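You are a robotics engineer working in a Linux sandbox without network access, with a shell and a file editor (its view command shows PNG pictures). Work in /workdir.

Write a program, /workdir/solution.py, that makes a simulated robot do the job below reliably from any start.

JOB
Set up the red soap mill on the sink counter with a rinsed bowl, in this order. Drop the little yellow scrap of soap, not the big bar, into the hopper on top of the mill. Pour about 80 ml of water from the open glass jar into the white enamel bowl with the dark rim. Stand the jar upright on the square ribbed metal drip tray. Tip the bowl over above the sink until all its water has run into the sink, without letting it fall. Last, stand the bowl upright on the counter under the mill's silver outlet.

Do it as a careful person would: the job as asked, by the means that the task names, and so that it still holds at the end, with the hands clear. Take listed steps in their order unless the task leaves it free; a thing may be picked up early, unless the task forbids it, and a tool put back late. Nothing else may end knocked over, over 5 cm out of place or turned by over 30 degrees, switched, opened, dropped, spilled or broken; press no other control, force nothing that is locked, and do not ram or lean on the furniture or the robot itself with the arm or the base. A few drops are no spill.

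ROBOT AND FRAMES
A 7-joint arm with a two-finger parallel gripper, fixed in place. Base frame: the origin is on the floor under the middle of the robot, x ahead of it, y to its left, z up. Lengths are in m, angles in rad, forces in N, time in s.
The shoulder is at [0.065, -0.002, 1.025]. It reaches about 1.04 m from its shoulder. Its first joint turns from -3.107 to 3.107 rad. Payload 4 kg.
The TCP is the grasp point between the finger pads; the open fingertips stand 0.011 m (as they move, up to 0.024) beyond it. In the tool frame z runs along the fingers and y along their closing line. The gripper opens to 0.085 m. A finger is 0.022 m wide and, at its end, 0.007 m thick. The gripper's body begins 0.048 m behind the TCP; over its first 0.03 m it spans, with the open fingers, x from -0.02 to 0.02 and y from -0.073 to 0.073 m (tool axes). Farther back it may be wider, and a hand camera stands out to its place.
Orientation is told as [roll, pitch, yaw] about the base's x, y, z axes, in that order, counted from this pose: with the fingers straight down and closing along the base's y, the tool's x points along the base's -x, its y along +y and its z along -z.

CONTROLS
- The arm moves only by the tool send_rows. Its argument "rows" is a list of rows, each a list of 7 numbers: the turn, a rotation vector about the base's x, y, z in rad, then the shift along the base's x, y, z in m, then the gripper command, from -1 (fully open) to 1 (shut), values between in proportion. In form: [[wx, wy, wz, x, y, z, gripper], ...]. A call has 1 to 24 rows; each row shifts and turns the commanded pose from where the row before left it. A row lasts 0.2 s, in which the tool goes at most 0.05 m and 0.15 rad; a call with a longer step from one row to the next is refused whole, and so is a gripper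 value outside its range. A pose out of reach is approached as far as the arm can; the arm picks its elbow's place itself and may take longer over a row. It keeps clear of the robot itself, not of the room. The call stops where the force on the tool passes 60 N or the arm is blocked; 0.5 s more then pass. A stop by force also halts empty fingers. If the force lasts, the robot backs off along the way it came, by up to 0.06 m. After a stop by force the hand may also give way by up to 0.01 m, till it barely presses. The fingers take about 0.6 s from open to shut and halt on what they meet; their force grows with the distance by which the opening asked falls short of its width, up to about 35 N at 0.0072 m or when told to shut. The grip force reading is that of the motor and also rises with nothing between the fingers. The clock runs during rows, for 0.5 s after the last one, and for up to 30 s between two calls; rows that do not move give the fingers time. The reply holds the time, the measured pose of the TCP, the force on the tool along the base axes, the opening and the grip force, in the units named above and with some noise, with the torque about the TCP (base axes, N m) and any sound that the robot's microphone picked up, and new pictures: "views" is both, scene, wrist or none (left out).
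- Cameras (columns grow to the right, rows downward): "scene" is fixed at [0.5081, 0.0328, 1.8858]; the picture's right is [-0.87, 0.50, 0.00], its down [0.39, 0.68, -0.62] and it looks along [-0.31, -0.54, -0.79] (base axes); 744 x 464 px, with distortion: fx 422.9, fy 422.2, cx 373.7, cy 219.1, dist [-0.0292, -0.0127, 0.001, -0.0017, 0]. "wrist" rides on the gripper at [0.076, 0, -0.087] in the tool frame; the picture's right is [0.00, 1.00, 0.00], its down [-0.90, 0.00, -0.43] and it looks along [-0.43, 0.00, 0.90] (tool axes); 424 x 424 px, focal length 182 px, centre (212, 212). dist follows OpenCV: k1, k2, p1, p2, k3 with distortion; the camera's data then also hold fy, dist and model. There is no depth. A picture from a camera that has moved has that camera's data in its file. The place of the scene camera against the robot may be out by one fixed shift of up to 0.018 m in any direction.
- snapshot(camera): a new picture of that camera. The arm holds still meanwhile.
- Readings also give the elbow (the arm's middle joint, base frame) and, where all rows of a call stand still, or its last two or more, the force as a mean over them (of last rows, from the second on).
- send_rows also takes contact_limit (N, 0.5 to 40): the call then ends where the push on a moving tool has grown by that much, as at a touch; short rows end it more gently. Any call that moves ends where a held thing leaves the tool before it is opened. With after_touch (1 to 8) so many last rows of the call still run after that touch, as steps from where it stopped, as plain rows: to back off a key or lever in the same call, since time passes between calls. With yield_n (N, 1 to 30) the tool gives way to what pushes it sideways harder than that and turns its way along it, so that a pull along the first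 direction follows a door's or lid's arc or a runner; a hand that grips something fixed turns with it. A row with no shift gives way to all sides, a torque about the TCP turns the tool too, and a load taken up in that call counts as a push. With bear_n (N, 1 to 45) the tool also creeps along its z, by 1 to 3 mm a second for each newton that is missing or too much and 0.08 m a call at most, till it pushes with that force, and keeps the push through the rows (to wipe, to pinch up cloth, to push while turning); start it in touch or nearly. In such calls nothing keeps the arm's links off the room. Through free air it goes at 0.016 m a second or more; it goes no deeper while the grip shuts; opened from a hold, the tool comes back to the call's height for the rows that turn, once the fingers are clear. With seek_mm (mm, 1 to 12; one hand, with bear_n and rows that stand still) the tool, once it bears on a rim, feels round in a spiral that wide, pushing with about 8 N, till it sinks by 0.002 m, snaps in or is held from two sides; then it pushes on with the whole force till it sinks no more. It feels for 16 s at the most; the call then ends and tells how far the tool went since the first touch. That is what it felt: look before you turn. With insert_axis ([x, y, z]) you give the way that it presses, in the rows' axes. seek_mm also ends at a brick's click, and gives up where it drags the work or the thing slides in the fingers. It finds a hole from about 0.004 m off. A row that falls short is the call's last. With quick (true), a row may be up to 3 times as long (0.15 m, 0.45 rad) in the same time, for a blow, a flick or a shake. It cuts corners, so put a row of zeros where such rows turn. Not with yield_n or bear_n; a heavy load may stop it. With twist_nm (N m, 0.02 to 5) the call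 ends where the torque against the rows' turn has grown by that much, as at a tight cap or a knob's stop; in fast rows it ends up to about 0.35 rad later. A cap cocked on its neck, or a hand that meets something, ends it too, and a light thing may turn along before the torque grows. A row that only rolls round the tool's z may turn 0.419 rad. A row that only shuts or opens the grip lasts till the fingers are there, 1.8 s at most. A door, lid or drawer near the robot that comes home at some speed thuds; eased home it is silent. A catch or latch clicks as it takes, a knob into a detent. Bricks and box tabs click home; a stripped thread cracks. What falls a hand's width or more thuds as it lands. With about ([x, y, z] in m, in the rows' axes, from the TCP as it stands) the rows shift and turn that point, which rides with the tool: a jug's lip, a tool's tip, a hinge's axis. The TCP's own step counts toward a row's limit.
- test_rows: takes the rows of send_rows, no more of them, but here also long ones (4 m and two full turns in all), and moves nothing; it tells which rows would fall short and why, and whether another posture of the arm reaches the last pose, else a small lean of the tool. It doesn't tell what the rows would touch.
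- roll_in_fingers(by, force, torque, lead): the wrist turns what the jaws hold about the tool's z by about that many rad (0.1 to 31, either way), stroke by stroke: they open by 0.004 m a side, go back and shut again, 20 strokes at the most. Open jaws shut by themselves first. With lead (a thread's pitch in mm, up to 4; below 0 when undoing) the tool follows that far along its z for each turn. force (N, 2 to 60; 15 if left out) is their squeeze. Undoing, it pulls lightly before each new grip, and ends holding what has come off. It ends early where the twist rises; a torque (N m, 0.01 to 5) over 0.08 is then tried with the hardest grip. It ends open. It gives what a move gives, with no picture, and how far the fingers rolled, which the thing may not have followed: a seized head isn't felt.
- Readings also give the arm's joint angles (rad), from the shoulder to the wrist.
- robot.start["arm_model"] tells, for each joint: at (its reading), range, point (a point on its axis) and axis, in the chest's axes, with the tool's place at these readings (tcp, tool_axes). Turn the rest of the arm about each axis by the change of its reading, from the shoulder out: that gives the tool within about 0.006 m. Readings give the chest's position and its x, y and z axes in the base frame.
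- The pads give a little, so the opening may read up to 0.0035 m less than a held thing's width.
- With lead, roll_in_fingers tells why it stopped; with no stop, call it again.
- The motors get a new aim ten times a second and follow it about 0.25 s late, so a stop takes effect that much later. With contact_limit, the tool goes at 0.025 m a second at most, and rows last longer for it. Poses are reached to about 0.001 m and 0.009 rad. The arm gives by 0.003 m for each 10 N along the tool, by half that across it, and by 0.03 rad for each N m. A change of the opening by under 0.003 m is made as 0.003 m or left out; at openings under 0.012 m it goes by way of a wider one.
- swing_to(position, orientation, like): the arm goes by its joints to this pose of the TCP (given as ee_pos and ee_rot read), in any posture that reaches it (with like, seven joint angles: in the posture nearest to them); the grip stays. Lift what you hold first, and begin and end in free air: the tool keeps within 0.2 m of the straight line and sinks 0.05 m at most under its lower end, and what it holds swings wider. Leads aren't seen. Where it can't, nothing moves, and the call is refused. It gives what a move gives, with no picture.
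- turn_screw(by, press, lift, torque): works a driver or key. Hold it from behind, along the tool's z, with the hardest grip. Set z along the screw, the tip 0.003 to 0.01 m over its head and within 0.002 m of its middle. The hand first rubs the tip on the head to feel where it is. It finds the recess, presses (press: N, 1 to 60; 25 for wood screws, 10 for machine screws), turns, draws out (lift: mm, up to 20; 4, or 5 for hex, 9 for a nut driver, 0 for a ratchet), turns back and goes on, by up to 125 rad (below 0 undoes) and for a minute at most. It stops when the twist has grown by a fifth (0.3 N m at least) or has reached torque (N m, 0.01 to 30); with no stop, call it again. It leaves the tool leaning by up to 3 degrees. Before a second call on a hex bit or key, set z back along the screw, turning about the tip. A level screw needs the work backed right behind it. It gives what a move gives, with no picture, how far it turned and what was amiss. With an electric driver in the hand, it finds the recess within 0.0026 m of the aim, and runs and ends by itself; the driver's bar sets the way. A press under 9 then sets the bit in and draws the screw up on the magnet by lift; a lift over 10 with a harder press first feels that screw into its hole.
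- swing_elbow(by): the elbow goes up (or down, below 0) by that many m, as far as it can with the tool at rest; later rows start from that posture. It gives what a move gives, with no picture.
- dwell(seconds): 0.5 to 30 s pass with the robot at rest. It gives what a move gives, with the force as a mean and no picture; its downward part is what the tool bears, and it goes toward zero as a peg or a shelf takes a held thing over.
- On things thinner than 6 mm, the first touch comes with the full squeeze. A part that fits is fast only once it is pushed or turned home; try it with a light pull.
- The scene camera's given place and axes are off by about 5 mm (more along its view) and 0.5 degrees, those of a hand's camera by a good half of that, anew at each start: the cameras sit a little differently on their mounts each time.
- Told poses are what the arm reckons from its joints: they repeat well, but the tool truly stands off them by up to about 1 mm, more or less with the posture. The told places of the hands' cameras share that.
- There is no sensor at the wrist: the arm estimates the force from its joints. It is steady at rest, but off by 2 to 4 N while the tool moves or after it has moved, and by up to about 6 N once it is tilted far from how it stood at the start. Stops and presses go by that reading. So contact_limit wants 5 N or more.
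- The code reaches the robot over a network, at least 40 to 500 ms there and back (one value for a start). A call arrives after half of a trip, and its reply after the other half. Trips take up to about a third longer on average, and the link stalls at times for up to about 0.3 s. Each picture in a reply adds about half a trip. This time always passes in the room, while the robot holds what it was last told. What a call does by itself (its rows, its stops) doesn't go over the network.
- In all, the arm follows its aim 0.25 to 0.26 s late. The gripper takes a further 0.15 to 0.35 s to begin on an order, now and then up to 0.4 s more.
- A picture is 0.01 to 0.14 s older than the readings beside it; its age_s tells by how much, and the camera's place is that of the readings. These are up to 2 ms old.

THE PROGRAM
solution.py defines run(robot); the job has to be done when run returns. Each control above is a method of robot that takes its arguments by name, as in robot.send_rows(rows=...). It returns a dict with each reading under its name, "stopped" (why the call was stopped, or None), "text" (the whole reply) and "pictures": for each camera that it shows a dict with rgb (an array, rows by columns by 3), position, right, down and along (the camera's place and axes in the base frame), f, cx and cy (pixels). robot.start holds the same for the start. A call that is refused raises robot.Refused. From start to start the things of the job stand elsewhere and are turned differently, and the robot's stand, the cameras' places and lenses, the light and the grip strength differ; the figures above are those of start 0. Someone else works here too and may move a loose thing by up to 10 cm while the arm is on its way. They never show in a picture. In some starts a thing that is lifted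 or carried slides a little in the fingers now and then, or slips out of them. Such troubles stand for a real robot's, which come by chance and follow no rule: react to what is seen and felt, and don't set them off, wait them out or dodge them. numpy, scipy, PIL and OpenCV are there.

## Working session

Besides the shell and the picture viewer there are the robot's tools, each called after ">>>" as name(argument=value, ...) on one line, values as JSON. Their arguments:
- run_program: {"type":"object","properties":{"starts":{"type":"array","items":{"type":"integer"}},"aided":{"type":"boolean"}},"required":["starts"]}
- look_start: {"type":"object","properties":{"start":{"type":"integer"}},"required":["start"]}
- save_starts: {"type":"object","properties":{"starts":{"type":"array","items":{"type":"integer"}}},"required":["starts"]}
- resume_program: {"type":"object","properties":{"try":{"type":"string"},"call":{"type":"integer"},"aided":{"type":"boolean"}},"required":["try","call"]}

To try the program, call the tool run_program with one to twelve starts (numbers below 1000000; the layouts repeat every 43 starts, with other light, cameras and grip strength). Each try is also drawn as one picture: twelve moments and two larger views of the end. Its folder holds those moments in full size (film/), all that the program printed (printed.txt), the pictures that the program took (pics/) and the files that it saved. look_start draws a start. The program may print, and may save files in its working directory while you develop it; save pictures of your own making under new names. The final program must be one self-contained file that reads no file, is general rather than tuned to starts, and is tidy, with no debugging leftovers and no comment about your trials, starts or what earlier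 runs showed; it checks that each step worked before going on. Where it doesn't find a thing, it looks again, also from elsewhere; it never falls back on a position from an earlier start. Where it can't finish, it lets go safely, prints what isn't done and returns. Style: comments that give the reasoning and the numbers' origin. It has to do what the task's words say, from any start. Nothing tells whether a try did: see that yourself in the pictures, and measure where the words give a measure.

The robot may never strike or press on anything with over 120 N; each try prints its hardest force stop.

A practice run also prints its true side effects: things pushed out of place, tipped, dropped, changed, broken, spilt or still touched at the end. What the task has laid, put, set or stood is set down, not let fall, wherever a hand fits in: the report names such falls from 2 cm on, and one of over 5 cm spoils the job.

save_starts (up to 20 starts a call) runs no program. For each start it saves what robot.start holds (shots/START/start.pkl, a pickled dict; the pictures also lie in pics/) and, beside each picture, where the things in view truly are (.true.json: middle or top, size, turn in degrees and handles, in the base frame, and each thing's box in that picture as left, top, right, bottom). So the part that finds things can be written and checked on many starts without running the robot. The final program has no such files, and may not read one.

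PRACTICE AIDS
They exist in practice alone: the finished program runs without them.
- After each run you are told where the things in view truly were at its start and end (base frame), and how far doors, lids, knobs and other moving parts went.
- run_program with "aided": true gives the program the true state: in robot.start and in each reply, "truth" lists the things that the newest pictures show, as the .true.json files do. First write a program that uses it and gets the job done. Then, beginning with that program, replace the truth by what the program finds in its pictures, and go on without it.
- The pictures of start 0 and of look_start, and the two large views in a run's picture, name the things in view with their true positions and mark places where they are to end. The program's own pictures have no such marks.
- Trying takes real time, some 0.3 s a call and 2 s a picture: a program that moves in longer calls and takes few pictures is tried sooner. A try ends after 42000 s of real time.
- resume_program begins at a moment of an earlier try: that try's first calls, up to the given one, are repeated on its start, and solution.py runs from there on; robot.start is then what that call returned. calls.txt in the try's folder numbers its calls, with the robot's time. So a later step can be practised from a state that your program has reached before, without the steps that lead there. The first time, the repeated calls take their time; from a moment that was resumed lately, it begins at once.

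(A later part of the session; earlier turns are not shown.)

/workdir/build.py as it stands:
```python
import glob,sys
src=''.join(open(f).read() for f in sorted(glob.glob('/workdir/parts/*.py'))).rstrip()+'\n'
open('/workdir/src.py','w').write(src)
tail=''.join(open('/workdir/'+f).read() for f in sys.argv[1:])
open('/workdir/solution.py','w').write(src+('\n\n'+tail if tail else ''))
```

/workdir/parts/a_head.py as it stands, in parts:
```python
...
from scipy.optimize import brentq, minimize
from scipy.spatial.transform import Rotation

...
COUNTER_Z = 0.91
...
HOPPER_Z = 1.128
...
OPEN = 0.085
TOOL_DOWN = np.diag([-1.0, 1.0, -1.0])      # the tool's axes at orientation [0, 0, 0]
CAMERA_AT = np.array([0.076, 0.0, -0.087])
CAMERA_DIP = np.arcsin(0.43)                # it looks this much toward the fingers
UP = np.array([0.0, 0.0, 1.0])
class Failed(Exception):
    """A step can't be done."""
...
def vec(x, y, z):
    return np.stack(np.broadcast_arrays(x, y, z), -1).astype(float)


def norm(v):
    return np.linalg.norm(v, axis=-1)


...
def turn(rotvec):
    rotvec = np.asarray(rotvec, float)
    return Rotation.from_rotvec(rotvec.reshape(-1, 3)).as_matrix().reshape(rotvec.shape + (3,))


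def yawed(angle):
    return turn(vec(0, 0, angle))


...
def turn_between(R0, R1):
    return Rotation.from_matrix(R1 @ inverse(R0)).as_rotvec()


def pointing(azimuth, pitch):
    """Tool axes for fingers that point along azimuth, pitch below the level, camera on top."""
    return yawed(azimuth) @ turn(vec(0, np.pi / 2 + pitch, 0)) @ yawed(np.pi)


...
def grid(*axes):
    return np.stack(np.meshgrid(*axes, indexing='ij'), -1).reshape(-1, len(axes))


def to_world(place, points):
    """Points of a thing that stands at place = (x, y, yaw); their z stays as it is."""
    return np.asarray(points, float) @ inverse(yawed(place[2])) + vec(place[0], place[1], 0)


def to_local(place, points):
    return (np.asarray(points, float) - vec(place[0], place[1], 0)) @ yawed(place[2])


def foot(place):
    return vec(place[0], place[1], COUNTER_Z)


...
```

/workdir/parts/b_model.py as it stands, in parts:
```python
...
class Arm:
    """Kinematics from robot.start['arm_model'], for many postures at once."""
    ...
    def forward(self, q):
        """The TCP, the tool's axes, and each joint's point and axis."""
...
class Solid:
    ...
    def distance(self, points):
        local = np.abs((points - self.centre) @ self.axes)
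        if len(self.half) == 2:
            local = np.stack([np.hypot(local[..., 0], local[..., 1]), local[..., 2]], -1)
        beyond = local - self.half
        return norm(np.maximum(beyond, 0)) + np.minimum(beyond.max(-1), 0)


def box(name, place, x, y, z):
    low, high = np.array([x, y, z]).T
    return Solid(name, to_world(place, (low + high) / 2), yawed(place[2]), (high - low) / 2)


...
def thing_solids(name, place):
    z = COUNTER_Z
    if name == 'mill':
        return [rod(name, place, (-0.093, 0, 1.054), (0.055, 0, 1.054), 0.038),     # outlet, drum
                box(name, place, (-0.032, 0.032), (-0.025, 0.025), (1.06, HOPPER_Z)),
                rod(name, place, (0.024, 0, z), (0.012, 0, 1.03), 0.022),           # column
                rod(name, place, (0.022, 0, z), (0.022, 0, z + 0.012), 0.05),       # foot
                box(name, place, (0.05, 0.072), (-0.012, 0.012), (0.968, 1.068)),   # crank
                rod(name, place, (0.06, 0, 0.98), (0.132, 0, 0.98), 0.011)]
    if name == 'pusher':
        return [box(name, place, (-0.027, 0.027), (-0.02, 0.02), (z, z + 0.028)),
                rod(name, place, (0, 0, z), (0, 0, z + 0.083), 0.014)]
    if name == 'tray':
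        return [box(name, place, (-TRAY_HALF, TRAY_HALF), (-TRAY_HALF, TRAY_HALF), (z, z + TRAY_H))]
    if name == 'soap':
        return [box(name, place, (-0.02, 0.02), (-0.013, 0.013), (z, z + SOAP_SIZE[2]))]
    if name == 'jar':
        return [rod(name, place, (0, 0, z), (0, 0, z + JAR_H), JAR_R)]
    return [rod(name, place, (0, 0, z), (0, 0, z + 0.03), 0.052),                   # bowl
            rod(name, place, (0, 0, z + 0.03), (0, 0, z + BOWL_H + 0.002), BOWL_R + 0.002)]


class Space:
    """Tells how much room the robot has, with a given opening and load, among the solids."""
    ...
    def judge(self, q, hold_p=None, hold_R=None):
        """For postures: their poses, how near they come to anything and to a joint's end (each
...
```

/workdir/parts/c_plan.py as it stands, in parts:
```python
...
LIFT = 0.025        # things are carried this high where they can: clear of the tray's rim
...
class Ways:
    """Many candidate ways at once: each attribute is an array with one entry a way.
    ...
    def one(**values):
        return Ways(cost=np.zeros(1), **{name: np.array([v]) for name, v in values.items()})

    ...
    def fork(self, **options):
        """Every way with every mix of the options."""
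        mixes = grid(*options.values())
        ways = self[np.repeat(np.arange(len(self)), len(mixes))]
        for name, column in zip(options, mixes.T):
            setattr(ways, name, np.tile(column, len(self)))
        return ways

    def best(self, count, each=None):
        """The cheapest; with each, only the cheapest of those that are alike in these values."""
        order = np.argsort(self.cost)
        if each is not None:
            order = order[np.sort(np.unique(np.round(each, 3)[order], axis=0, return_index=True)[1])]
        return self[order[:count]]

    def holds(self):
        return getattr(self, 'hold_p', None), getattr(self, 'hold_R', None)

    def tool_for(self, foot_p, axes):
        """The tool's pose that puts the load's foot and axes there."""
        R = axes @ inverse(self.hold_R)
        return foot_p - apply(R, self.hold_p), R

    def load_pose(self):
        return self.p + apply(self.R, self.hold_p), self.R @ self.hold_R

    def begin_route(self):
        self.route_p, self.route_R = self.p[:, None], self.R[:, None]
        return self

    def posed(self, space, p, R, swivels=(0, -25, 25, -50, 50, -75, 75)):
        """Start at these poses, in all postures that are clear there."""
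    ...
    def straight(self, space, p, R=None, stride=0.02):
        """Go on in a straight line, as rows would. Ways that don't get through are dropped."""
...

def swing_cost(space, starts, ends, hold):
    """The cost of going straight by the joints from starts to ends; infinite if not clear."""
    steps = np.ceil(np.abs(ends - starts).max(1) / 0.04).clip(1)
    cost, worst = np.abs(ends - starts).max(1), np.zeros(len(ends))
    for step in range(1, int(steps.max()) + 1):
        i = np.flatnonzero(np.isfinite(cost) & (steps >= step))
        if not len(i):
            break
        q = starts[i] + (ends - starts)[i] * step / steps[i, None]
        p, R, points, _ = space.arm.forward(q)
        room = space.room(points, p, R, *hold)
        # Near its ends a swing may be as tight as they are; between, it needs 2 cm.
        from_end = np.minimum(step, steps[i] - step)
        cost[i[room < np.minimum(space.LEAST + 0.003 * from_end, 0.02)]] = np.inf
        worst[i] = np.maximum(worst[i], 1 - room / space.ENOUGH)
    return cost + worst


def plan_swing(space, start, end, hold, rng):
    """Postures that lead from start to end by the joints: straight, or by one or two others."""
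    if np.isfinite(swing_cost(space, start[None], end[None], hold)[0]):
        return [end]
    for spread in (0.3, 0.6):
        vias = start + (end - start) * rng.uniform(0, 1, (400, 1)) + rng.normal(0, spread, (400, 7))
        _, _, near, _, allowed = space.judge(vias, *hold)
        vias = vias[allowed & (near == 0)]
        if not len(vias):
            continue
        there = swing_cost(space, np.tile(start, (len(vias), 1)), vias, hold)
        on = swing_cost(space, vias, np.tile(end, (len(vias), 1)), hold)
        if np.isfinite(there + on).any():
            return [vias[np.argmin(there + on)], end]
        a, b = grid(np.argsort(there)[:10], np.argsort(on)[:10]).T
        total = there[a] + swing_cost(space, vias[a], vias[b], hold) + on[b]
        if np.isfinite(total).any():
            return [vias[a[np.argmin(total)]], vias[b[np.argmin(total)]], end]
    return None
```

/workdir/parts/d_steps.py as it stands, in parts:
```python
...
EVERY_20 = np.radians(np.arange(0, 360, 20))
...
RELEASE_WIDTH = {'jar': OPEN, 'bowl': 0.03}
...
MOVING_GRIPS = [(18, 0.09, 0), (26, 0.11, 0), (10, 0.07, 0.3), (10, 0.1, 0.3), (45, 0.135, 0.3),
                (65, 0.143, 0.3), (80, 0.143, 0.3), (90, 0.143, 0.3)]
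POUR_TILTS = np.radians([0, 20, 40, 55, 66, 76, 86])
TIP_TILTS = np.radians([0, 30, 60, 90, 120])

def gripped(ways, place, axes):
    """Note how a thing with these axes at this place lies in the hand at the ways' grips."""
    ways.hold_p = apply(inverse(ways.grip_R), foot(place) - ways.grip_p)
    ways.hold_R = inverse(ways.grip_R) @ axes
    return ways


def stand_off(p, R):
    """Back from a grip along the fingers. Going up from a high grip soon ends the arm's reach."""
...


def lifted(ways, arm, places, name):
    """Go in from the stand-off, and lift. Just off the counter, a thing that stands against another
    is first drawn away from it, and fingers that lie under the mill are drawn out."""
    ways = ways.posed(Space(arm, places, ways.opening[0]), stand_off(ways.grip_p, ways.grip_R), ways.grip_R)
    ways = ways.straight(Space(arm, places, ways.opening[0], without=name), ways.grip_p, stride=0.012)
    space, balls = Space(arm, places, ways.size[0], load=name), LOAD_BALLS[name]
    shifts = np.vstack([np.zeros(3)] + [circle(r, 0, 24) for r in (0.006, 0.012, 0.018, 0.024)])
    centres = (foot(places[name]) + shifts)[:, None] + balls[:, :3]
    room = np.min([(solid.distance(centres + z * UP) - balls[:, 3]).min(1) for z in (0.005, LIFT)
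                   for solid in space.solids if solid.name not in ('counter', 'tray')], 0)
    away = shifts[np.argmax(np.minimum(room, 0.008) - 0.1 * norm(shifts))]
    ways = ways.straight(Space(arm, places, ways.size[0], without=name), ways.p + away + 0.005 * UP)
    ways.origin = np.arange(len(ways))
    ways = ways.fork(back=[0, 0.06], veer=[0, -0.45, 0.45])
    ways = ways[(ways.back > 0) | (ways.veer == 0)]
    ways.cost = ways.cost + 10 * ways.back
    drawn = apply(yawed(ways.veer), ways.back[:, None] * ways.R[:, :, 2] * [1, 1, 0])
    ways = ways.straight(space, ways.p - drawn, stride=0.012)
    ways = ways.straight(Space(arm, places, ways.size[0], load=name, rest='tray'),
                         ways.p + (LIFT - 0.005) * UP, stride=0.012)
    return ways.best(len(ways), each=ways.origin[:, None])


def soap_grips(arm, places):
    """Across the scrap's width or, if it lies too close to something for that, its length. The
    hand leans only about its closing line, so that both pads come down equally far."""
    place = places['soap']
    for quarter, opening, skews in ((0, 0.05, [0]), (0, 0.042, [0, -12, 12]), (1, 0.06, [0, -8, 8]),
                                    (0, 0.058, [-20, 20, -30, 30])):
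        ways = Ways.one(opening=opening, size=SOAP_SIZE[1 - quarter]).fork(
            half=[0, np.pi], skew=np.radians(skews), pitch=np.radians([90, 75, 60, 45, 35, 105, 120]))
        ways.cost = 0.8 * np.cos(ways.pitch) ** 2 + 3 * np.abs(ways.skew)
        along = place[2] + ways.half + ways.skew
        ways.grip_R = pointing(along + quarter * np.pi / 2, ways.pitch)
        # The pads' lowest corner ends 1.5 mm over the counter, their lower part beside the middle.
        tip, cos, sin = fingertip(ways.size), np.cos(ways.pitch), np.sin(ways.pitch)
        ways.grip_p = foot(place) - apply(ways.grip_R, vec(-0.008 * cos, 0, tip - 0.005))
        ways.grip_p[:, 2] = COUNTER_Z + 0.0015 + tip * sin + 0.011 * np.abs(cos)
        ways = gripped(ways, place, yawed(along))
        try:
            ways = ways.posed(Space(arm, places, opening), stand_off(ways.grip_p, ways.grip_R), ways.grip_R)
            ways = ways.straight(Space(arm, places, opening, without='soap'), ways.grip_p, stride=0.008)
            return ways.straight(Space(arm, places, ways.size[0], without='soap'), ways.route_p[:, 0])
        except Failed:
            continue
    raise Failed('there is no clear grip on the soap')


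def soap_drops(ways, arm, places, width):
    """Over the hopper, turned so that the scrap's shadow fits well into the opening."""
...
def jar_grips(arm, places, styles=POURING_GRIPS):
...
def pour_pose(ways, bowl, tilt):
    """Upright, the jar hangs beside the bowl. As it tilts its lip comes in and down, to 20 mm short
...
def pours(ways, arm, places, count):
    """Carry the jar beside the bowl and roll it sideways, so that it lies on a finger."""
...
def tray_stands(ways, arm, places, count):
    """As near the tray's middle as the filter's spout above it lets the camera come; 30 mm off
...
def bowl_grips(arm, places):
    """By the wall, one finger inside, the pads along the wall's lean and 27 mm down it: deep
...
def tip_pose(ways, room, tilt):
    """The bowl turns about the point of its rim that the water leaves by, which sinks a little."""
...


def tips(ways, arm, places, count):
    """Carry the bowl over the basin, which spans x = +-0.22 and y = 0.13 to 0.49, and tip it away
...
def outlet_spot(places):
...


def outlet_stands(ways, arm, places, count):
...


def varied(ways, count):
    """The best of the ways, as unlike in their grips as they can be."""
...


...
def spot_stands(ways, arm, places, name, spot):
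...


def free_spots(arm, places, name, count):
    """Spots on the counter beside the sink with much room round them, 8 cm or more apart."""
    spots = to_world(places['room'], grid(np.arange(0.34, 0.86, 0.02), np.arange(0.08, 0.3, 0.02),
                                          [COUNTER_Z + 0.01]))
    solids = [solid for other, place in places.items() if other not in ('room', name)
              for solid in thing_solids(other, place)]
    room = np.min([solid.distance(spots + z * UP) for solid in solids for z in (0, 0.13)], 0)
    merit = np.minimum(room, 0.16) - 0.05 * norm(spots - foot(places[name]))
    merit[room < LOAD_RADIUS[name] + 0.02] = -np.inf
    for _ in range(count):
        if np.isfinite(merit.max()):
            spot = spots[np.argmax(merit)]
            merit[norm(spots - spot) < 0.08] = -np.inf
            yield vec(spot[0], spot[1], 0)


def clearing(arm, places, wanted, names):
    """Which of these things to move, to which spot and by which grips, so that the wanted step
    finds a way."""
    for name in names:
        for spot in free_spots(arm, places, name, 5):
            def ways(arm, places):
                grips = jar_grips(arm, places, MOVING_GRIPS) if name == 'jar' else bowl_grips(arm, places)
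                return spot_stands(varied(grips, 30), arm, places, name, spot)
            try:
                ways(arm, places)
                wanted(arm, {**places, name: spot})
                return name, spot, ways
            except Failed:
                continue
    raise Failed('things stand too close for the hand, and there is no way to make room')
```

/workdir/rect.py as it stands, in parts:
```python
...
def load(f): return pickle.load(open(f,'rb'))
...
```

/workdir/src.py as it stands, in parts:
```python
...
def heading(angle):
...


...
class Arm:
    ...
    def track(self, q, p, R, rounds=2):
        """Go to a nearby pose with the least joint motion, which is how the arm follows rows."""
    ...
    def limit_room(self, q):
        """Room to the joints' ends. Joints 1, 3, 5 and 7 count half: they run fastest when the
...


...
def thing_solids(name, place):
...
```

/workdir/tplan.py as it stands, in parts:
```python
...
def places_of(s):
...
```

```bash
cd /workdir && export OMP_NUM_THREADS=1 OPENBLAS_NUM_THREADS=1 && python3 - <<'EOF'
f='parts/a_head.py'; s=open(f).read()
s=s.replace("from scipy.spatial.transform import Rotation","from scipy.spatial.transform import Rotation, Slerp")
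open(f,'w').write(s)

f='parts/b_model.py'; s=open(f).read()
s=s.replace('''    z = COUNTER_Z
    if name == 'mill':''','''    z = COUNTER_Z
    if name == 'unseen':    # where the things not yet found may stand; place is the room's
        return [box(name, place, (0.25, 1.0), (0.02, 0.6), (z, HOPPER_Z + 0.01))]
    if name == 'mill':''')
open(f,'w').write(s)

f='parts/c_plan.py'; s=open(f).read()
a=s.index('def swing_cost')
s=s[:a]+'''def swing_cost(space, starts, ends, hold):
    """The cost of going straight by the joints from starts to ends; infinite if not clear."""
    def room_at(q):
        p, R, points, _ = space.arm.forward(q)
        return space.room(points, p, R, *hold)

    steps = np.ceil(np.abs(ends - starts).max(1) / 0.04).clip(1)
    cost, worst = np.abs(ends - starts).max(1), np.zeros(len(ends))
    least = np.minimum(room_at(starts) - 0.004, space.LEAST)
    for step in range(1, int(steps.max()) + 1):
        i = np.flatnonzero(np.isfinite(cost) & (steps >= step))
        if not len(i):
            break
        room = room_at(starts[i] + (ends - starts)[i] * step / steps[i, None])
        # Near its ends a swing may be as tight as they are; between, it needs 2 cm.
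        needed = np.minimum(least[i] + 0.003 * step, space.LEAST + 0.003 * (steps[i] - step))
        cost[i[room < np.minimum(needed, 0.02)]] = np.inf
        worst[i] = np.maximum(worst[i], 1 - room / space.ENOUGH)
    return cost + worst


def plan_swing(space, start, end, hold, rng, direct):
    """Postures that lead from start to end by the joints: directly, or by one or two others."""
    if direct and np.isfinite(swing_cost(space, start[None], end[None], hold)[0]):
        return [end]
    for spread in (0.3, 0.6, 0.45):
        vias = start + (end - start) * rng.uniform(0, 1, (500, 1)) + rng.normal(0, spread, (500, 7))
        _, _, near, _, allowed = space.judge(vias, *hold)
        vias = vias[allowed & (near == 0)]
        if not len(vias):
            continue
        there = swing_cost(space, np.tile(start, (len(vias), 1)), vias, hold)
        on = swing_cost(space, vias, np.tile(end, (len(vias), 1)), hold)
        if np.isfinite(there + on).any():
            return [vias[np.argmin(there + on)], end]
        a, b = grid(np.argsort(there)[:12], np.argsort(on)[:12]).T
        total = there[a] + swing_cost(space, vias[a], vias[b], hold) + on[b]
        if np.isfinite(total).any():
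            return [vias[a[np.argmin(total)]], vias[b[np.argmin(total)]], end]
    return None


def swing_legs(arm, start, end):
    """swing_to wants the tool near the straight line between its ends, and not much below them.
    Legs this short leave it no reason to take another way than the one that was checked."""
    p = arm.forward(np.linspace(start, end, 13))[0]
    stray = norm(p - np.linspace(p[0], p[-1], 13)).max()
    if stray < 0.05 and p[:, 2].min() > min(p[0, 2], p[-1, 2]) - 0.02 and np.abs(end - start).max() < 1.6:
        return [end]
    middle = (start + end) / 2
    return swing_legs(arm, start, middle) + swing_legs(arm, middle, end)


'''
open(f,'w').write(s)

f='parts/d_steps.py'; s=open(f).read()
s=s.replace('''    return ways.best(len(ways), each=ways.origin[:, None])


def soap_grips''','''    return picked(ways.best(len(ways), each=ways.origin[:, None]))


def picked(ways):
    """Keep the route so far (stand-off, grip, the way out) apart from what is planned after it."""
    ways.pick_p, ways.pick_R = ways.route_p, ways.route_R
    return ways.begin_route()


def soap_grips''')
s=s.replace("return ways.straight(Space(arm, places, ways.size[0], without='soap'), ways.route_p[:, 0])","return picked(ways.straight(Space(arm, places, ways.size[0], without='soap'), ways.route_p[:, 0]))")
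s=s.replace('''def gripped(ways''','''def lookouts(arm, places, target, earlier):
    """Poses from which the wrist camera sees target clear of the fingers and of what stands
    about, and from another place than the earlier ones."""
    ways = Ways.one().fork(azimuth=EVERY_20, dip=np.radians([50, 65, 80]), far=[0.34, 0.42],
                           roll=[0, -0.6, 0.6])
    sight = pointing(ways.azimuth, ways.dip)[:, :, 2]
    camera = target - ways.far[:, None] * sight
    R = turn(ways.roll[:, None] * sight) @ pointing(ways.azimuth, ways.dip - CAMERA_DIP + 0.2)
    ways.cost = 0.5 * np.abs(ways.roll) + 1.5 * np.cos(ways.dip)
    for other in earlier:
        ways.cost = ways.cost + 4 * np.exp(-(norm(camera - other) / 0.17) ** 2)
    space = Space(arm, places)
    line = target + np.linspace(0.1, 1, 30)[:, None, None] * (camera - target)
    for solid in space.solids:
        if solid.name not in ('unseen', 'counter'):
            ways.cost = ways.cost + 2 * (solid.distance(line).min(0) < 0.005)
    ways.camera = camera
    return ways.posed(space, camera - R @ CAMERA_AT, R, swivels=(0, -40, 40))


def gripped(ways''')
open(f,'w').write(s)
EOF
cat > parts/f_motion.py <<'EOF'
# ---------------------------------------------------------------------------------- moving

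class Motion:
    """Sends moves to the robot and keeps its last readings."""

    def __init__(self, robot):
        self.robot, self.arm = robot, Arm(robot.start)
        self.rng = np.random.default_rng(0)
        self.grip = -1.0
        self.note(robot.start)

    def note(self, reply):
        self.q, self.p = np.array(reply['joint angles']), np.array(reply['ee_pos'])
        self.R = Rotation.from_euler('xyz', reply['ee_rot']).as_matrix() @ TOOL_DOWN
        self.width = reply['width']
        return reply.get('stopped')

    def glide(self, ps, Rs, speed=0.16, spin=0.55, **options):
        """Through these poses by rows, starting and ending softly so that water doesn't slosh.
        Tells why the robot stopped early, or None."""
        ps, Rs = np.vstack([self.p, ps]), np.concatenate([[self.R], np.reshape(Rs, (-1, 3, 3))])
        spans = np.maximum(norm(np.diff(ps, axis=0)) / speed, norm(turn_between(Rs[:-1], Rs[1:])) / spin)
        times = np.r_[0, np.cumsum(spans + 1e-6)]
        count = int(times[-1] * np.pi / 2 / 0.2) + 2
        at = times[-1] * (1 - np.cos(np.linspace(0, np.pi, count + 1))) / 2
        p = np.stack([np.interp(at, times, column) for column in ps.T], 1)
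        R = Slerp(times, Rotation.from_matrix(Rs))(at).as_matrix()
        rows = np.c_[turn_between(R[:-1], R[1:]), np.diff(p, axis=0), np.full(count, self.grip)]
        for first in range(0, count, 24):
            stopped = self.note(self.robot.send_rows(rows=rows[first:first + 24].tolist(), **options))
            if stopped:
                return stopped
        if norm(self.p - ps[-1]) > 0.008 or norm(turn_between(self.R, Rs[-1])) > 0.06:
            return 'the arm fell short'
        return None

    def go(self, ps, Rs, **options):
        stopped = self.glide(ps, Rs, **options)
        if stopped:
            raise Failed(f'a move was stopped ({stopped})')

    def follow(self, ps, Rs, **options):
        """Along a route, with a halt at each corner so that none is cut."""
        for p, R in zip(ps, Rs):
            if norm(p - self.p) > 0.0015 or norm(turn_between(self.R, R)) > 0.012:
                self.go(p, R, **options)

    def swing(self, space, end, hold):
        """By the joints to a posture. Tells whether there was a clear way."""
        for direct in (True, False, False):
            vias = plan_swing(space, self.q, end, hold, self.rng, direct)
            if vias is None:
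                return False
            try:
                for via in vias:
                    for q in swing_legs(self.arm, self.q, via):
                        self.swing_leg(q)
                return True
            except self.robot.Refused:
                continue
        return False

    def swing_leg(self, q):
        p, R, _, _ = self.arm.forward(q[None])
        angles = Rotation.from_matrix(R[0] @ TOOL_DOWN).as_euler('xyz')
        stopped = self.note(self.robot.swing_to(position=p[0].tolist(), orientation=angles.tolist(),
                                                like=q.tolist()))
        if stopped or np.abs(self.q - q).max() > 0.2:
            raise Failed(f'a swing ended elsewhere ({stopped})')

    def open_to(self, width):
        self.grip = float(np.clip(1 - 2 * width / OPEN, -1, 1))
        self.note(self.robot.send_rows(rows=[[0, 0, 0, 0, 0, 0, self.grip]] * 4))

    def wait(self, seconds):
        self.note(self.robot.dwell(seconds=seconds))


EOF
cat > parts/g_job.py <<'EOF'
# ---------------------------------------------------------------------------------- the job

THINGS = ('mill', 'tray', 'bowl', 'jar', 'soap', 'pusher')
MOVED = 0.005       # a thing found this far from where a plan had it calls for a new plan


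class Job:
    """The steps. Each can be begun again after a failure, whatever the hand then holds."""

    def __init__(self, robot):
        self.motion = Motion(robot)
        self.arm = self.motion.arm
        self.eyes = Eyes(robot, self.motion)
        self.places = self.eyes.places
        self.wanted = list(THINGS)      # what stands on the counter and has to be kept track of
        self.held = self.hold_p = self.hold_R = self.held_width = None
        self.first_ml = None

    # ------------------------------------------------------------------------------ looking

    def look(self):
        """Look from where the arm stands. Tells whether anything has moved or gone."""
        before = dict(self.places)
        self.eyes.look([name for name in self.wanted if name != self.held], self.held, self.hold_p, self.hold_R)
        return any(name not in self.places or name not in before
                   or norm(self.places[name][:2] - before[name][:2]) > MOVED
                   for name in {*before, *self.places})

    def missing(self):
        return [name for name in self.wanted if name not in self.places and name != self.held]

    def survey(self, least=0):
        """Look over the counter from one place after another till everything is found."""
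        earlier = []
        for x, y in [(0.5, 0.2), (0.7, 0.2), (0.62, 0.1), (0.4, 0.25), (0.65, 0.3), (0.8, 0.12),
                     (0.55, 0.15), (0.45, 0.1)]:
            if len(earlier) >= least and not self.missing():
                return
            places = dict(self.places)
            if {'mill', 'jar'} & {*self.missing()}:
                places['unseen'] = places['room']
            ways = lookouts(self.arm, places, to_world(places['room'], [x, y, COUNTER_Z + 0.03]), earlier)
            earlier.append(self.swing(ways, Space(self.arm, places, self.motion.width), 0.25).camera[0])
            self.look()
        if self.missing() == ['pusher']:    # only something to keep clear of
            self.wanted.remove('pusher')
        if self.missing():
            raise Failed("I can't find the " + ' or the '.join(self.missing()))

    def check_hold(self):
        """See that the load is still in the fingers, and how it lies there now."""
        hold = self.eyes.in_hand(self.held, self.hold_p, self.hold_R)
        if hold is None or self.motion.width < self.held_width - 0.004:
            name, self.held = self.held, None
            raise Failed(f'the {name} is not in the fingers')
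        self.hold_p, self.hold_R = hold

    # ------------------------------------------------------------------------------ handling

    def here(self):
        """The present state as a way to plan on from."""
        return Ways.one(q=self.motion.q, p=self.motion.p, R=self.motion.R, hold_p=self.hold_p,
                        hold_R=self.hold_R).begin_route()

    def swing(self, ways, space, haste=0.1):
        """Go to the start of the best of these ways that can be got to, and return that way."""
        ways.cost = ways.cost + haste * np.abs(ways.first_q - self.motion.q).max(1)
        ways = ways.best(6, each=np.round(ways.first_q / 0.3))
        for i in range(len(ways)):
            if self.motion.swing(space, ways.first_q[i], (self.hold_p, self.hold_R)):
                return ways[[i]]
        raise Failed('there is no clear way for the arm')

    def take(self, name, plan):
        """Have this thing in hand, by a grip that suits plan; make room first if there is none."""
        if self.held == name:
            return
        self.survey()
        try:
            ways = plan(self.arm, self.places)
        except Failed:
            other, spot, moving = clearing(self.arm, self.places, plan,
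                                           [n for n in ('jar', 'bowl') if n in self.places])
            self.pick(other, moving, moving(self.arm, self.places))
            self.set_down(lambda here: spot_stands(here, self.arm, self.places, other, spot))
            self.survey()
            ways = plan(self.arm, self.places)
        self.pick(name, plan, ways)

    def pick(self, name, plan, ways):
        for _ in range(4):
            planned = self.places[name]
            space = Space(self.arm, self.places, max(self.motion.width, ways.opening[0]))
            way = self.swing(ways, space)
            self.motion.open_to(way.opening[0])
            if not self.look():
                break
            self.survey()
            ways = plan(self.arm, self.places)
        else:
            raise Failed(f"the {name} doesn't stay in place")
        # The close look is the better one: move the route along with the thing.
        ps = to_world(self.places[name], to_local(planned, way.pick_p[0]))
        Rs = yawed(self.places[name][2] - planned[2]) @ way.pick_R[0]
        self.motion.follow(ps[:1], Rs[:1])
        stopped = self.motion.glide(ps[1], Rs[1], contact_limit=12)
        if (stopped and norm(self.motion.p - ps[1]) > 0.004) or not self.eyes.still_there(name):
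            self.motion.go(ps[0], Rs[0])
            raise Failed(f"the fingers didn't get round the {name}")
        self.motion.open_to(way.size[0] - 0.01)     # 7 mm short gives the full squeeze
        self.held, self.hold_p, self.hold_R = name, way.hold_p[0], way.hold_R[0]
        self.held_width = way.size[0] - 0.002
        del self.places[name]
        self.motion.follow(ps[2:], Rs[2:], speed=0.08)
        self.check_hold()

    def carry(self, plan):
        """Carry the load along the best of plan's ways, and again if things have moved meanwhile."""
        for _ in range(4):
            way, ps, Rs = plan(self.here())
            self.motion.follow(ps, Rs)
            before = self.here().load_pose()
            self.check_hold()
            after = self.here().load_pose()
            slid = norm(after[0] - before[0])[0] > MOVED or norm(turn_between(before[1], after[1]))[0] > 0.06
            if not self.look() and not slid:
                way.hold_p, way.hold_R = self.hold_p[None], self.hold_R[None]
                return way
            if self.missing():
                raise Failed('I have lost sight of the ' + self.missing()[0])
        raise Failed("things don't stay in place")

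    def set_down(self, plan):
        """Stand the load where plan says, let go, draw back, and see that it stands there."""
        def to_above(here):
            way = plan(here).best(1)
            return way, way.route_p[0, :-2], way.route_R[0, :-2]

        way, name = self.carry(to_above), self.held
        (p,), (R,) = way.tool_for(way.spot, yawed(way.facing))
        if self.motion.glide(p + 0.006 * UP, R, speed=0.03, contact_limit=8) is None:
            self.motion.glide(p - 0.001 * UP, R, speed=0.008, contact_limit=6)
        if self.motion.p[2] > p[2] + 0.008:
            self.motion.go(p + LIFT * UP, R)
            raise Failed(f'the {name} met something on the way down')
        self.motion.open_to(RELEASE_WIDTH[name])
        self.held, self.places[name] = None, way.spot[0] * [1, 1, 0]
        self.motion.go(stand_off(self.motion.p, R), R, speed=0.08)
        self.look()
        self.survey()

    def recover(self):
        """After a failure: put down what is held, get clear, and look again."""
        if self.held:
            try:
                self.check_hold()
            except Failed:
                pass
        if self.held in ('jar', 'bowl'):
            spot = next(free_spots(self.arm, self.places, self.held, 1, self.motion.p))
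            self.set_down(lambda here: spot_stands(here, self.arm, self.places, self.held, spot))
        elif not self.held:
            self.motion.open_to(OPEN if self.motion.width > 0.04 else 0.04)
            self.motion.glide(stand_off(self.motion.p, self.motion.R), self.motion.R, contact_limit=12)
            self.look()
            self.survey()

    # ------------------------------------------------------------------------------ the steps

    def find_things(self):
        self.eyes.find_room()
        self.survey(least=2)

    def drop_soap(self):
        self.take('soap', soap_grips)
        for _ in range(4):
            ways = soap_drops(self.here(), self.arm, self.places, self.motion.width)
            away = np.abs(ways.first_q - self.motion.q).max(1)
            ways.cost = ways.cost + np.minimum(3 * away, 1)
            if away[np.argmin(ways.cost)] < 0.1:
                break
            self.swing(ways, Space(self.arm, self.places, self.motion.width, load='soap'))
            self.check_hold()
            self.look()
        else:
            raise Failed("the scrap doesn't stay put in the fingers")
        way = ways.best(1)
        self.motion.follow(way.route_p[0], way.route_R[0], contact_limit=10)
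        self.motion.open_to(self.motion.width + 0.02)
        self.held = None
        self.motion.go(way.route_p[0, 0], way.route_R[0, 0])
        if not self.eyes.soap_in_hopper():
            raise Failed("the scrap isn't in the hopper")
        self.wanted.remove('soap')

    def pour(self):
        def to_bowl(here):
            ways = pours(here, self.arm, self.places, 72).best(10)
            ways.index = np.arange(len(ways))
            way = ways[tray_stands(ways, self.arm, self.places, 100).best(1).index]
            return way, way.route_p[0], way.route_R[0]

        self.take('jar', jar_ways)
        way = self.carry(to_bowl)
        self.pour_out(way)

    def tilt(self, pose_at, tilts, seconds, spin):
        """Through these tilts, hold the last, and come back."""
        ps, Rs = (np.concatenate(a) for a in zip(*map(pose_at, tilts)))
        self.motion.follow(ps[:1], Rs[:1])
        self.motion.go(ps[1:], Rs[1:], spin=spin)
        self.motion.wait(seconds)
        self.motion.go(ps[-2::-1], Rs[-2::-1])
        self.check_hold()

    def stand_jar(self):
        self.take('jar', lambda arm, places: tray_stands(
            varied(jar_grips(arm, places, MOVING_GRIPS), 30), arm, places, 200))
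        self.set_down(lambda here: tray_stands(here, self.arm, self.places, 150))
        if np.abs(to_local(self.places['tray'], foot(self.places['jar']))[:2]).max() > 0.042:
            raise Failed("the jar isn't wholly on the tray")

    def tip_bowl(self):
        def to_sink(here):
            ways = tips(here, self.arm, self.places, 100).best(15)
            ways.index = np.arange(len(ways))
            way = ways[outlet_stands(ways, self.arm, self.places, 120).best(1).index]
            return way, way.route_p[0], way.route_R[0]

        self.take('bowl', bowl_ways)
        way = self.carry(to_sink)
        self.tilt(lambda tilt: tip_pose(way, self.places['room'], tilt), TIP_TILTS, 3, 0.4)

    def stand_bowl(self):
        self.take('bowl', lambda arm, places: outlet_stands(
            varied(bowl_grips(arm, places), 50), arm, places, 200))
        self.set_down(lambda here: outlet_stands(here, self.arm, self.places, 24))
        if norm(foot(self.places['bowl']) - outlet_spot(self.places)) > 0.015:
            raise Failed("the bowl isn't under the outlet")


def run(robot):
    job = Job(robot)
    steps = [('finding the things', job.find_things),
             ('the soap scrap into the hopper', job.drop_soap),
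             ('80 ml into the bowl', job.pour),
             ('the jar onto the tray', job.stand_jar),
             ('the bowl emptied over the sink', job.tip_bowl),
             ('the bowl under the outlet', job.stand_bowl)]
    for number, (title, step) in enumerate(steps):
        for attempt in range(5):
            try:
                if attempt:
                    job.recover()
                step()
                break
            except Failed as why:
                print(f'{title}: {why}')
        else:
            print('Not done:', '; '.join(title for title, _ in steps[number:]))
            return
    print('All steps are done.')
EOF
python3 - <<'EOF'
f='/workdir/parts/d_steps.py'; s=open(f).read()
s=s.replace("def free_spots(arm, places, name, count):","def free_spots(arm, places, name, count, near):").replace("norm(spots - foot(places[name]))","norm(spots - near)").replace("free_spots(arm, places, name, 5)","free_spots(arm, places, name, 5, foot(places[name]))")
open(f,'w').write(s)
EOF
cat > dev_log.py <<'EOF'
# ---- development only: logging of calls and pictures
import pickle as _pk, time as _time, sys as _sys, traceback as _tb
np.set_printoptions(precision=4, suppress=True, linewidth=170)
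class _Tap:
    def __init__(s, robot):
        s.r=robot; s.start=robot.start; s.Refused=robot.Refused; s.last=robot.start; s.n=0; s.k=0; s.job=None; s.log=[]
        _pk.dump(dict(robot.start), open('start.pkl','wb'))
    def __getattr__(s, name):
        f=getattr(s.r,name)
        def call(**kw):
            s.n+=1; who='>'.join(x.name for x in _tb.extract_stack()[:-1] if x.filename.endswith('solution.py') and x.name not in('run','_run'))
            try: r=f(**kw)
            except s.r.Refused as e: print('  REFUSED',s.n,name,who,e); raise
            if 'ee_pos' in r:
                s.last=r; s.log.append((s.n,name,who,kw,{k:v for k,v in r.items() if k!='pictures'}))
                if r.get('stopped'): print('  STOP',s.n,who,r['stopped'],r['force'])
                if 'sound' in r.get('text','').lower() or 'heard' in r.get('text','').lower(): print('  TEXT',s.n,who,[l for l in r['text'].split('\n') if 'sound' in l.lower() or 'heard' in l.lower()])
            for cam,p in r.get('pictures',{}).items():
                j=s.job; d=dict(p); d.update(cam=cam,who=who,call=s.n,truth=r.get('truth'),reading={k:s.last.get(k) for k in('ee_pos','ee_rot','width','joint angles','t')},
                    places=dict(j.places),held=j.held,hold=(j.hold_p,j.hold_R))
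                _pk.dump(d,open('v%03d.pkl'%s.k,'wb')); s.k+=1
            return r
        return call
_run=run; _init=Job.__init__
def _job_init(self,robot):
    robot.job=self; self.places={}; self.held=self.hold_p=self.hold_R=None; _init(self,robot)
Job.__init__=_job_init
def run(robot):
    tap=_Tap(robot); t=_time.process_time()
    try: _run(tap)
    finally:
        _pk.dump(tap.log,open('log.pkl','wb')); print('calls',tap.n,'pictures',tap.k,'t',tap.last['t'],'cpu %.0f'%(_time.process_time()-t))
EOF
cat > dev_aided.py <<'EOF'
# ---- development only: the true state stands in for the eyes
class Eyes:
    def __init__(s,robot,motion): s.robot,s.motion,s.places=robot,motion,{}; s.t={}
    def shoot(s,cams):
        t={}
        for c in cams: t.update({x['name']:x for x in s.robot.snapshot(camera=c)['truth']})
        return t
    def room(s,t):
        if 'soap mill hopper' in t:
            h=t['soap mill hopper']; m=vec(*h['top'][:2],np.radians(h['yaw']))
        elif 'sink bowl' in t and 'room' not in s.places:
            h=t['sink bowl']; m=to_world(vec(*h['centre'][:2],np.radians(h['yaw'])),[0.72,-0.166,0])+[0,0,np.radians(h['yaw'])]
        else: return
        s.places['room']=to_world(m,[-0.72,-0.15,0])+[0,0,m[2]]; return m
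    def find_room(s): s.room({x['name']:x for x in s.robot.start['truth']})
    def look(s,names,held,hp,hR):
        t=s.shoot(('wrist','scene'))
        if 'soap mill hopper' in t:
            m=s.places['mill']=s.room(t); s.places['pusher']=to_world(m,[-0.03,0.14,0])+[0,0,m[2]]
        for k,n in (('soap','soap end'),('jar','glass jar'),('bowl','enamel bowl'),('tray','drip tray')):
            if k in names and n in t:
                p=t[n].get('centre',t[n].get('top')); new=vec(p[0],p[1],np.radians(t[n]['yaw'])*(k in('soap','tray')))
                if k in s.places and norm(new[:2]-s.places[k][:2])>0.003: print('  moved',k,new-s.places[k],'call',s.robot.n)
                if t[n].get('tilt',0)>3: print('  tilted',t[n])
                s.places[k]=new
    def in_hand(s,name,hp,hR):
        t=s.shoot(('wrist',)).get({'soap':'soap end','jar':'glass jar','bowl':'enamel bowl'}[name])
        if t is None: return None
        h={'soap':0.006,'jar':0.0865,'bowl':0.0305}[name]
        e=s.motion.R.T@(np.array(t['centre'])-s.motion.p)-(hp+hR[:,2]*h)
        print('  hold',name,'call',s.robot.n,'err',(e*1000).round(1),'tilt',t['tilt'],'model %.1f'%np.degrees(np.arccos(min(1,(s.motion.R@hR)[2,2]))),'w',s.motion.width)
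        return None if norm(e)>0.02 else (hp+e*(norm(e)>0.002),hR)
    def still_there(s,name): s.shoot(('wrist',)); return True
    def soap_in_hopper(s):
        t=s.shoot(('wrist',)).get('soap end'); print('  soap',t and (to_local(s.places['mill'],t['centre']),t['tilt'])); return True
def _pour_out(self,way):
    def weigh():
        m=self.motion; p,R=m.p,m.R; out=[]
        for d in (0.01,-0.01):
            m.go(p+d*UP,R); m.go(p,R); out.append(m.robot.dwell(seconds=2)['mean force'])
        print('  force',np.round(out,2).tolist())
    weigh()
    for deg in (68,71,74,77):
        tilts=np.r_[POUR_TILTS[POUR_TILTS<np.radians(deg-1)],np.radians(deg)]
        w=self.motion.wait
        def wait(sec): w(0.5); self.eyes.shoot(('wrist','scene')); w(sec)
        self.motion.wait=wait
        self.tilt(lambda t:pour_pose(way,self.places['bowl'],t),tilts,3,0.35); self.motion.wait=w
        weigh()
Job.pour_out=_pour_out
EOF
python3 build.py dev_aided.py dev_log.py && python3 -c "import solution"
```

```text
(no output)
```

>>> run_program(starts=[0], aided=true)

```text
start 0: the program ran to its end; ended at 89 s after 25 calls; force stops 0; side effects: none; picture: runs/008_start0/film.png
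truly, at the start (base frame, m): soap end middle [0.053, -0.52, 0.916], turned -152.0 degrees; soap mill hopper top [0.021, -0.658, 1.086], turned -135.0 degrees; glass jar middle [0.078, -0.427, 0.996], turned 126.0 degrees; enamel bowl middle [0.33, -0.429, 0.94], turned -37.0 degrees; drip tray top [0.383, -0.68, 0.911], turned 135.0 degrees; sink bowl middle [0.648, -0.266, 0.752], turned -135.0 degrees; mill catch spot top [0.083, -0.595, 0.91], turned 135.0 degrees
truly, at the end (base frame, m): soap end middle [0.053, -0.52, 0.916], turned -152.0 degrees; soap mill hopper top [0.021, -0.658, 1.086], turned -135.0 degrees; glass jar middle [0.078, -0.427, 0.996], turned 126.0 degrees; enamel bowl middle [0.33, -0.429, 0.94], turned -37.0 degrees; drip tray top [0.383, -0.68, 0.911], turned 135.0 degrees; sink bowl middle [0.648, -0.266, 0.752], turned -135.0 degrees; mill catch spot top [0.083, -0.595, 0.91], turned 135.0 degrees; iron water filter tap middle [0.381, -0.722, 1.229], turned to 0.0 degrees (shut 0.0, open 90.0); soap mill crank middle [0.009, -0.67, 1.045], turned to -0.0 degrees (shut 0.0, open 360.0); conditioner dispenser plunger middle [0.23, -0.88, 1.178], slid to -0.0 (shut 0.0, open 0.022); soap mill pusher middle [0.141, -0.735, 0.951], turned -135.0 degrees
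truly, parts that move: iron water filter tap turns from 0 (shut) to 90 (open) degrees: 0 at the start, 0 to 0 on the way, 0 at the end; soap mill crank turns from 0 (shut) to 360 (open) degrees: -0 at the start, -0 to -0 on the way, -0 at the end; conditioner dispenser plunger slides from 0 (shut) to 22 (open) mm: -0 at the start, -0 to -0 on the way, -0 at the end; top wash counter drawer slides from 0 (shut) to 475 (open) mm: 0 at the start, 0 to 0 on the way, 0 at the end; detergent dispenser plunger slides from 0 (shut) to 22 (open) mm: -0 at the start, -0 to -0 on the way, -0 at the end
the soap scrap into the hopper: there is no clear way for the arm
the soap scrap into the hopper: there is no clear way for the arm
the soap scrap into the hopper: there is no clear way for the arm
the soap scrap into the hopper: there is no clear way for the arm
the soap scrap into the hopper: there is no clear way for the arm
Not done: the soap scrap into the hopper; 80 ml into the bowl; the jar onto the tray; the bowl emptied over the sink; the bowl under the outlet
calls 25 pictures 12 t 87.3 cpu 55
```

```bash
cd /workdir && export OMP_NUM_THREADS=1 OPENBLAS_NUM_THREADS=1 && cat runs/008_start0/calls.txt | cut -c1-200 | head -30; cat > tmp.py <<'EOF'
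from tplan import *
d='runs/008_start0/'
st=pickle.load(open(d+'start.pkl','rb')); arm=S.Arm(st); v=pickle.load(open(d+'v004.pkl','rb')); P=v['places']; print(P, v['who'])
log=pickle.load(open(d+'log.pkl','rb'))
for l in log[:6]: print(l[:3],l[4]['joint angles'],l[4]['ee_pos'])
q=np.array(pickle.load(open(d+'v003.pkl','rb'))['reading']['joint angles'])
w=S.soap_grips(arm,P); print(len(w)); w=w.best(6)
sp=S.Space(arm,P,0.085)
p,R,pts,_=arm.forward(w.first_q); print(w.first_q,sp.room(pts,p,R))
EOF
python3 tmp.py
```

```text
1 2.6 s swing_to
2 5.0 s swing_to
3 8.9 s swing_to
4 9.4 s snapshot
5 10.1 s snapshot
6 13.7 s swing_to
7 17.1 s swing_to
8 17.5 s snapshot
9 18.2 s snapshot
10 32.6 s send_rows
11 36.0 s send_rows
12 36.4 s snapshot
13 37.1 s snapshot
14 51.4 s send_rows
15 54.8 s send_rows
16 55.3 s snapshot
17 56.0 s snapshot
18 69.7 s send_rows
19 72.5 s send_rows
20 72.9 s snapshot
21 73.6 s snapshot
22 85.7 s send_rows
23 87.3 s send_rows
24 87.7 s snapshot
25 88.5 s snapshot
{'room': array([ 0.42, -0.04, -2.36]), 'mill': array([ 0.02, -0.66, -2.36]), 'pusher': array([ 0.14, -0.74, -2.36]), 'soap': array([ 0.05, -0.52, -2.65]), 'jar': array([ 0.08, -0.43,  0.  ]), 'bowl': array([ 0.33, -0.43, -0.  ]), 'tray': array([ 0.38, -0.68,  2.36])} recover>look>look>shoot
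(1, 'swing_to', 'find_things>survey>swing>swing>swing_leg') [0.813, 0.386, 2.108, 1.382, -0.192, 1.574, -1.916] [0.2897, -0.2832, 1.2392]
(2, 'swing_to', 'find_things>survey>swing>swing>swing_leg') [0.461, 0.293, 2.217, 1.15, 0.061, 1.428, -1.515] [0.0609, -0.4115, 1.3803]
(3, 'swing_to', 'find_things>survey>swing>swing>swing_leg') [0.714, -0.361, 1.393, 1.279, 0.609, 1.553, -0.564] [0.1931, -0.4327, 1.2436]
(6, 'swing_to', 'find_things>survey>swing>swing>swing_leg') [-0.079, 0.119, 1.225, 1.115, 0.117, 1.499, -0.478] [0.1861, -0.4421, 1.301]
(7, 'swing_to', 'find_things>survey>swing>swing>swing_leg') [-0.866, 0.586, 1.038, 0.958, -0.347, 1.44, -0.407] [0.1166, -0.5988, 1.1641]
(10, 'send_rows', 'recover>open_to') [-0.864, 0.586, 1.038, 0.958, -0.346, 1.44, -0.407] [0.1168, -0.5986, 1.1644]
32
[[-2.12  0.85 -0.55  0.9  -0.08  1.69  1.97]
 [-2.25  0.97 -1.04  0.89  0.28  1.71  1.75]
 [-1.91  0.79  0.    0.91 -0.43  1.75  2.18]
 [-2.12  0.85 -0.55  0.9  -0.08  1.69 -1.17]
 [-1.91  0.79  0.    0.91 -0.43  1.75 -0.96]
 [-2.25  0.97 -1.04  0.89  0.28  1.71 -1.39]] [-0. -0. -0. -0. -0. -0.]
```

```bash
cd /workdir && export OMP_NUM_THREADS=1 OPENBLAS_NUM_THREADS=1 && python3 - <<'EOF'
f='parts/g_job.py'; s=open(f).read()
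s=s.replace('''            space = Space(self.arm, self.places, max(self.motion.width, ways.opening[0]))
            way = self.swing(ways, space)
            self.motion.open_to(way.opening[0])
''','''            self.motion.open_to(ways.opening[0])
            way = self.swing(ways, Space(self.arm, self.places, ways.opening[0]))
''')
open(f,'w').write(s)
EOF
cat > mock.py <<'EOF'
"""Kinematic stand-in for the robot: tests the job's logic and planning offline, with perfect eyes."""
import sys,time,pickle,io,contextlib,traceback,numpy as np
import src as S
from tplan import places_of
from scipy.spatial.transform import Rotation as Rot
class Mock:
    class Refused(Exception): pass
    def __init__(s,n,P):
        s.start=pickle.load(open(f'shots/{n}/start.pkl','rb')); s.arm=S.Arm(s.start); s.q=np.array(s.start['joint angles']); s.P=P; s.w=0.085; s.held=None; s.calls=0; s.travel=0; s.minroom=1
    def reply(s):
        p,R,_,_=s.arm.forward(s.q[None]); s.p,s.R=p[0],R[0]; s.calls+=1
        return {'joint angles':s.q.copy(),'ee_pos':s.p,'ee_rot':Rot.from_matrix(s.R@S.TOOL_DOWN).as_euler('xyz'),'width':s.w,'stopped':None,'mean force':[0,0,0]}
    def swing_to(s,position,orientation,like): s.travel+=np.abs(s.q-like).max(); s.q=np.array(like); return s.reply()
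    def dwell(s,seconds): return s.reply()
    def send_rows(s,rows,**kw):
        s.reply(); p,R=s.p,s.R
        for r in rows:
            assert np.linalg.norm(r[:3])<=0.15 and np.linalg.norm(r[3:6])<=0.05
            for k in range(3):
                p=p+np.array(r[3:6])/3; R=S.turn(np.array(r[:3])/3)@R; s.q=s.arm.track(s.q[None],p[None],R[None])[0]
            if s.arm.limit_room(s.q[None])[0]<0.02: print('LIMIT',s.q)
        s.reply(); w=(1-rows[-1][6])*0.085/2
        if s.held and w>s.size:
            if s.held!='soap' or (s.p+s.R@s.hp)[2]<1: s.P[s.held]=(s.p+s.R@s.hp)*[1,1,0]
            s.held=None
        elif not s.held and w<s.w-0.003:
            for n,sizes,h,rr in (('soap',(0.04,0.026),0.02,0.025),('jar',(0.064,),0.11,0.05),('bowl',(0.003,),0.06,0.07)):
                for size in sizes:
                    if n in s.P and w<size<s.w and (n!='soap' or abs(w+0.01-size)<0.002) and np.linalg.norm(S.foot(s.P[n])+h*S.UP-s.p)<rr:
                        s.held,s.size=n,size; s.hp=s.R.T@(S.foot(s.P.pop(n))-s.p)
        s.w=s.size if s.held else w
        return s.reply()
class Eyes:
    def __init__(s,robot,motion): s.robot,s.places=robot,{}
    def find_room(s): s.places['room']=s.robot.P['room']
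    def look(s,names,*a): s.places.update({n:s.robot.P[n].copy() for n in names if n in s.robot.P})
    def in_hand(s,name,hp,hR): return (hp,hR) if s.robot.held==name else None
    def still_there(s,name): return True
    def soap_in_hopper(s): return True
S.Eyes=Eyes
S.Job.pour_out=lambda self,way:self.tilt(lambda t:S.pour_pose(way,self.places['bowl'],t),S.POUR_TILTS,1,0.4)
def shaken(P,rng):
    """move one loose thing by up to 10 cm to a free place"""
    n=rng.choice(['soap','jar','bowl']); r={'soap':0.024,'jar':0.033,'bowl':0.062}[n]
    for _ in range(200):
        p=P[n]+S.heading(rng.uniform(0,7))*rng.uniform(0.04,0.1); l=S.to_local(P['room'],S.foot(p))
        pts=S.foot(p)+np.arange(0.005,{'soap':0.012,'jar':0.17,'bowl':0.06}[n],0.01)[:,None]*S.UP
        if l[1]>r and l[0]>0.27+r and all(so.distance(pts).min()>r+0.005 for k,v in P.items() if k not in(n,'room') for so in S.thing_solids(k,v)):
            P[n]=p; return n
def one(n,seed=None):
    P=places_of(n); P.setdefault('soap',S.to_world(P['mill'],[-0.2,-0.1,0])); tag=''
    if seed is not None: tag=shaken(P,np.random.default_rng(seed*100+n))
    m=Mock(n,P); t=time.process_time(); o=io.StringIO()
    with contextlib.redirect_stdout(o):
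        try: S.run(m)
        except Exception: print(traceback.format_exc()[-700:])
    return '%2d %s calls %d swing %.0f cpu %.0f | '%(n,tag,m.calls,m.travel,time.process_time()-t)+o.getvalue().strip().replace('\n',' / ')[:900]
def _one(a): return one(*a)
if __name__=='__main__':
    from multiprocessing import Pool
    with Pool(2) as p:
        for o in p.imap(_one,[(n,int(sys.argv[2]) if len(sys.argv)>2 else None) for n in eval(sys.argv[1])]): print(o,flush=True)
EOF
python3 build.py dev_aided.py dev_log.py && time python3 mock.py "[0,1,6,38]"
```

```text
 0  calls 156 swing 12 cpu 27 | All steps are done.
 1  calls 154 swing 9 cpu 23 | All steps are done.
 6  calls 193 swing 10 cpu 37 | All steps are done.
38  calls 190 swing 11 cpu 33 | All steps are done.
real	1m3.616s
user	1m55.198s
sys	0m4.948s
```

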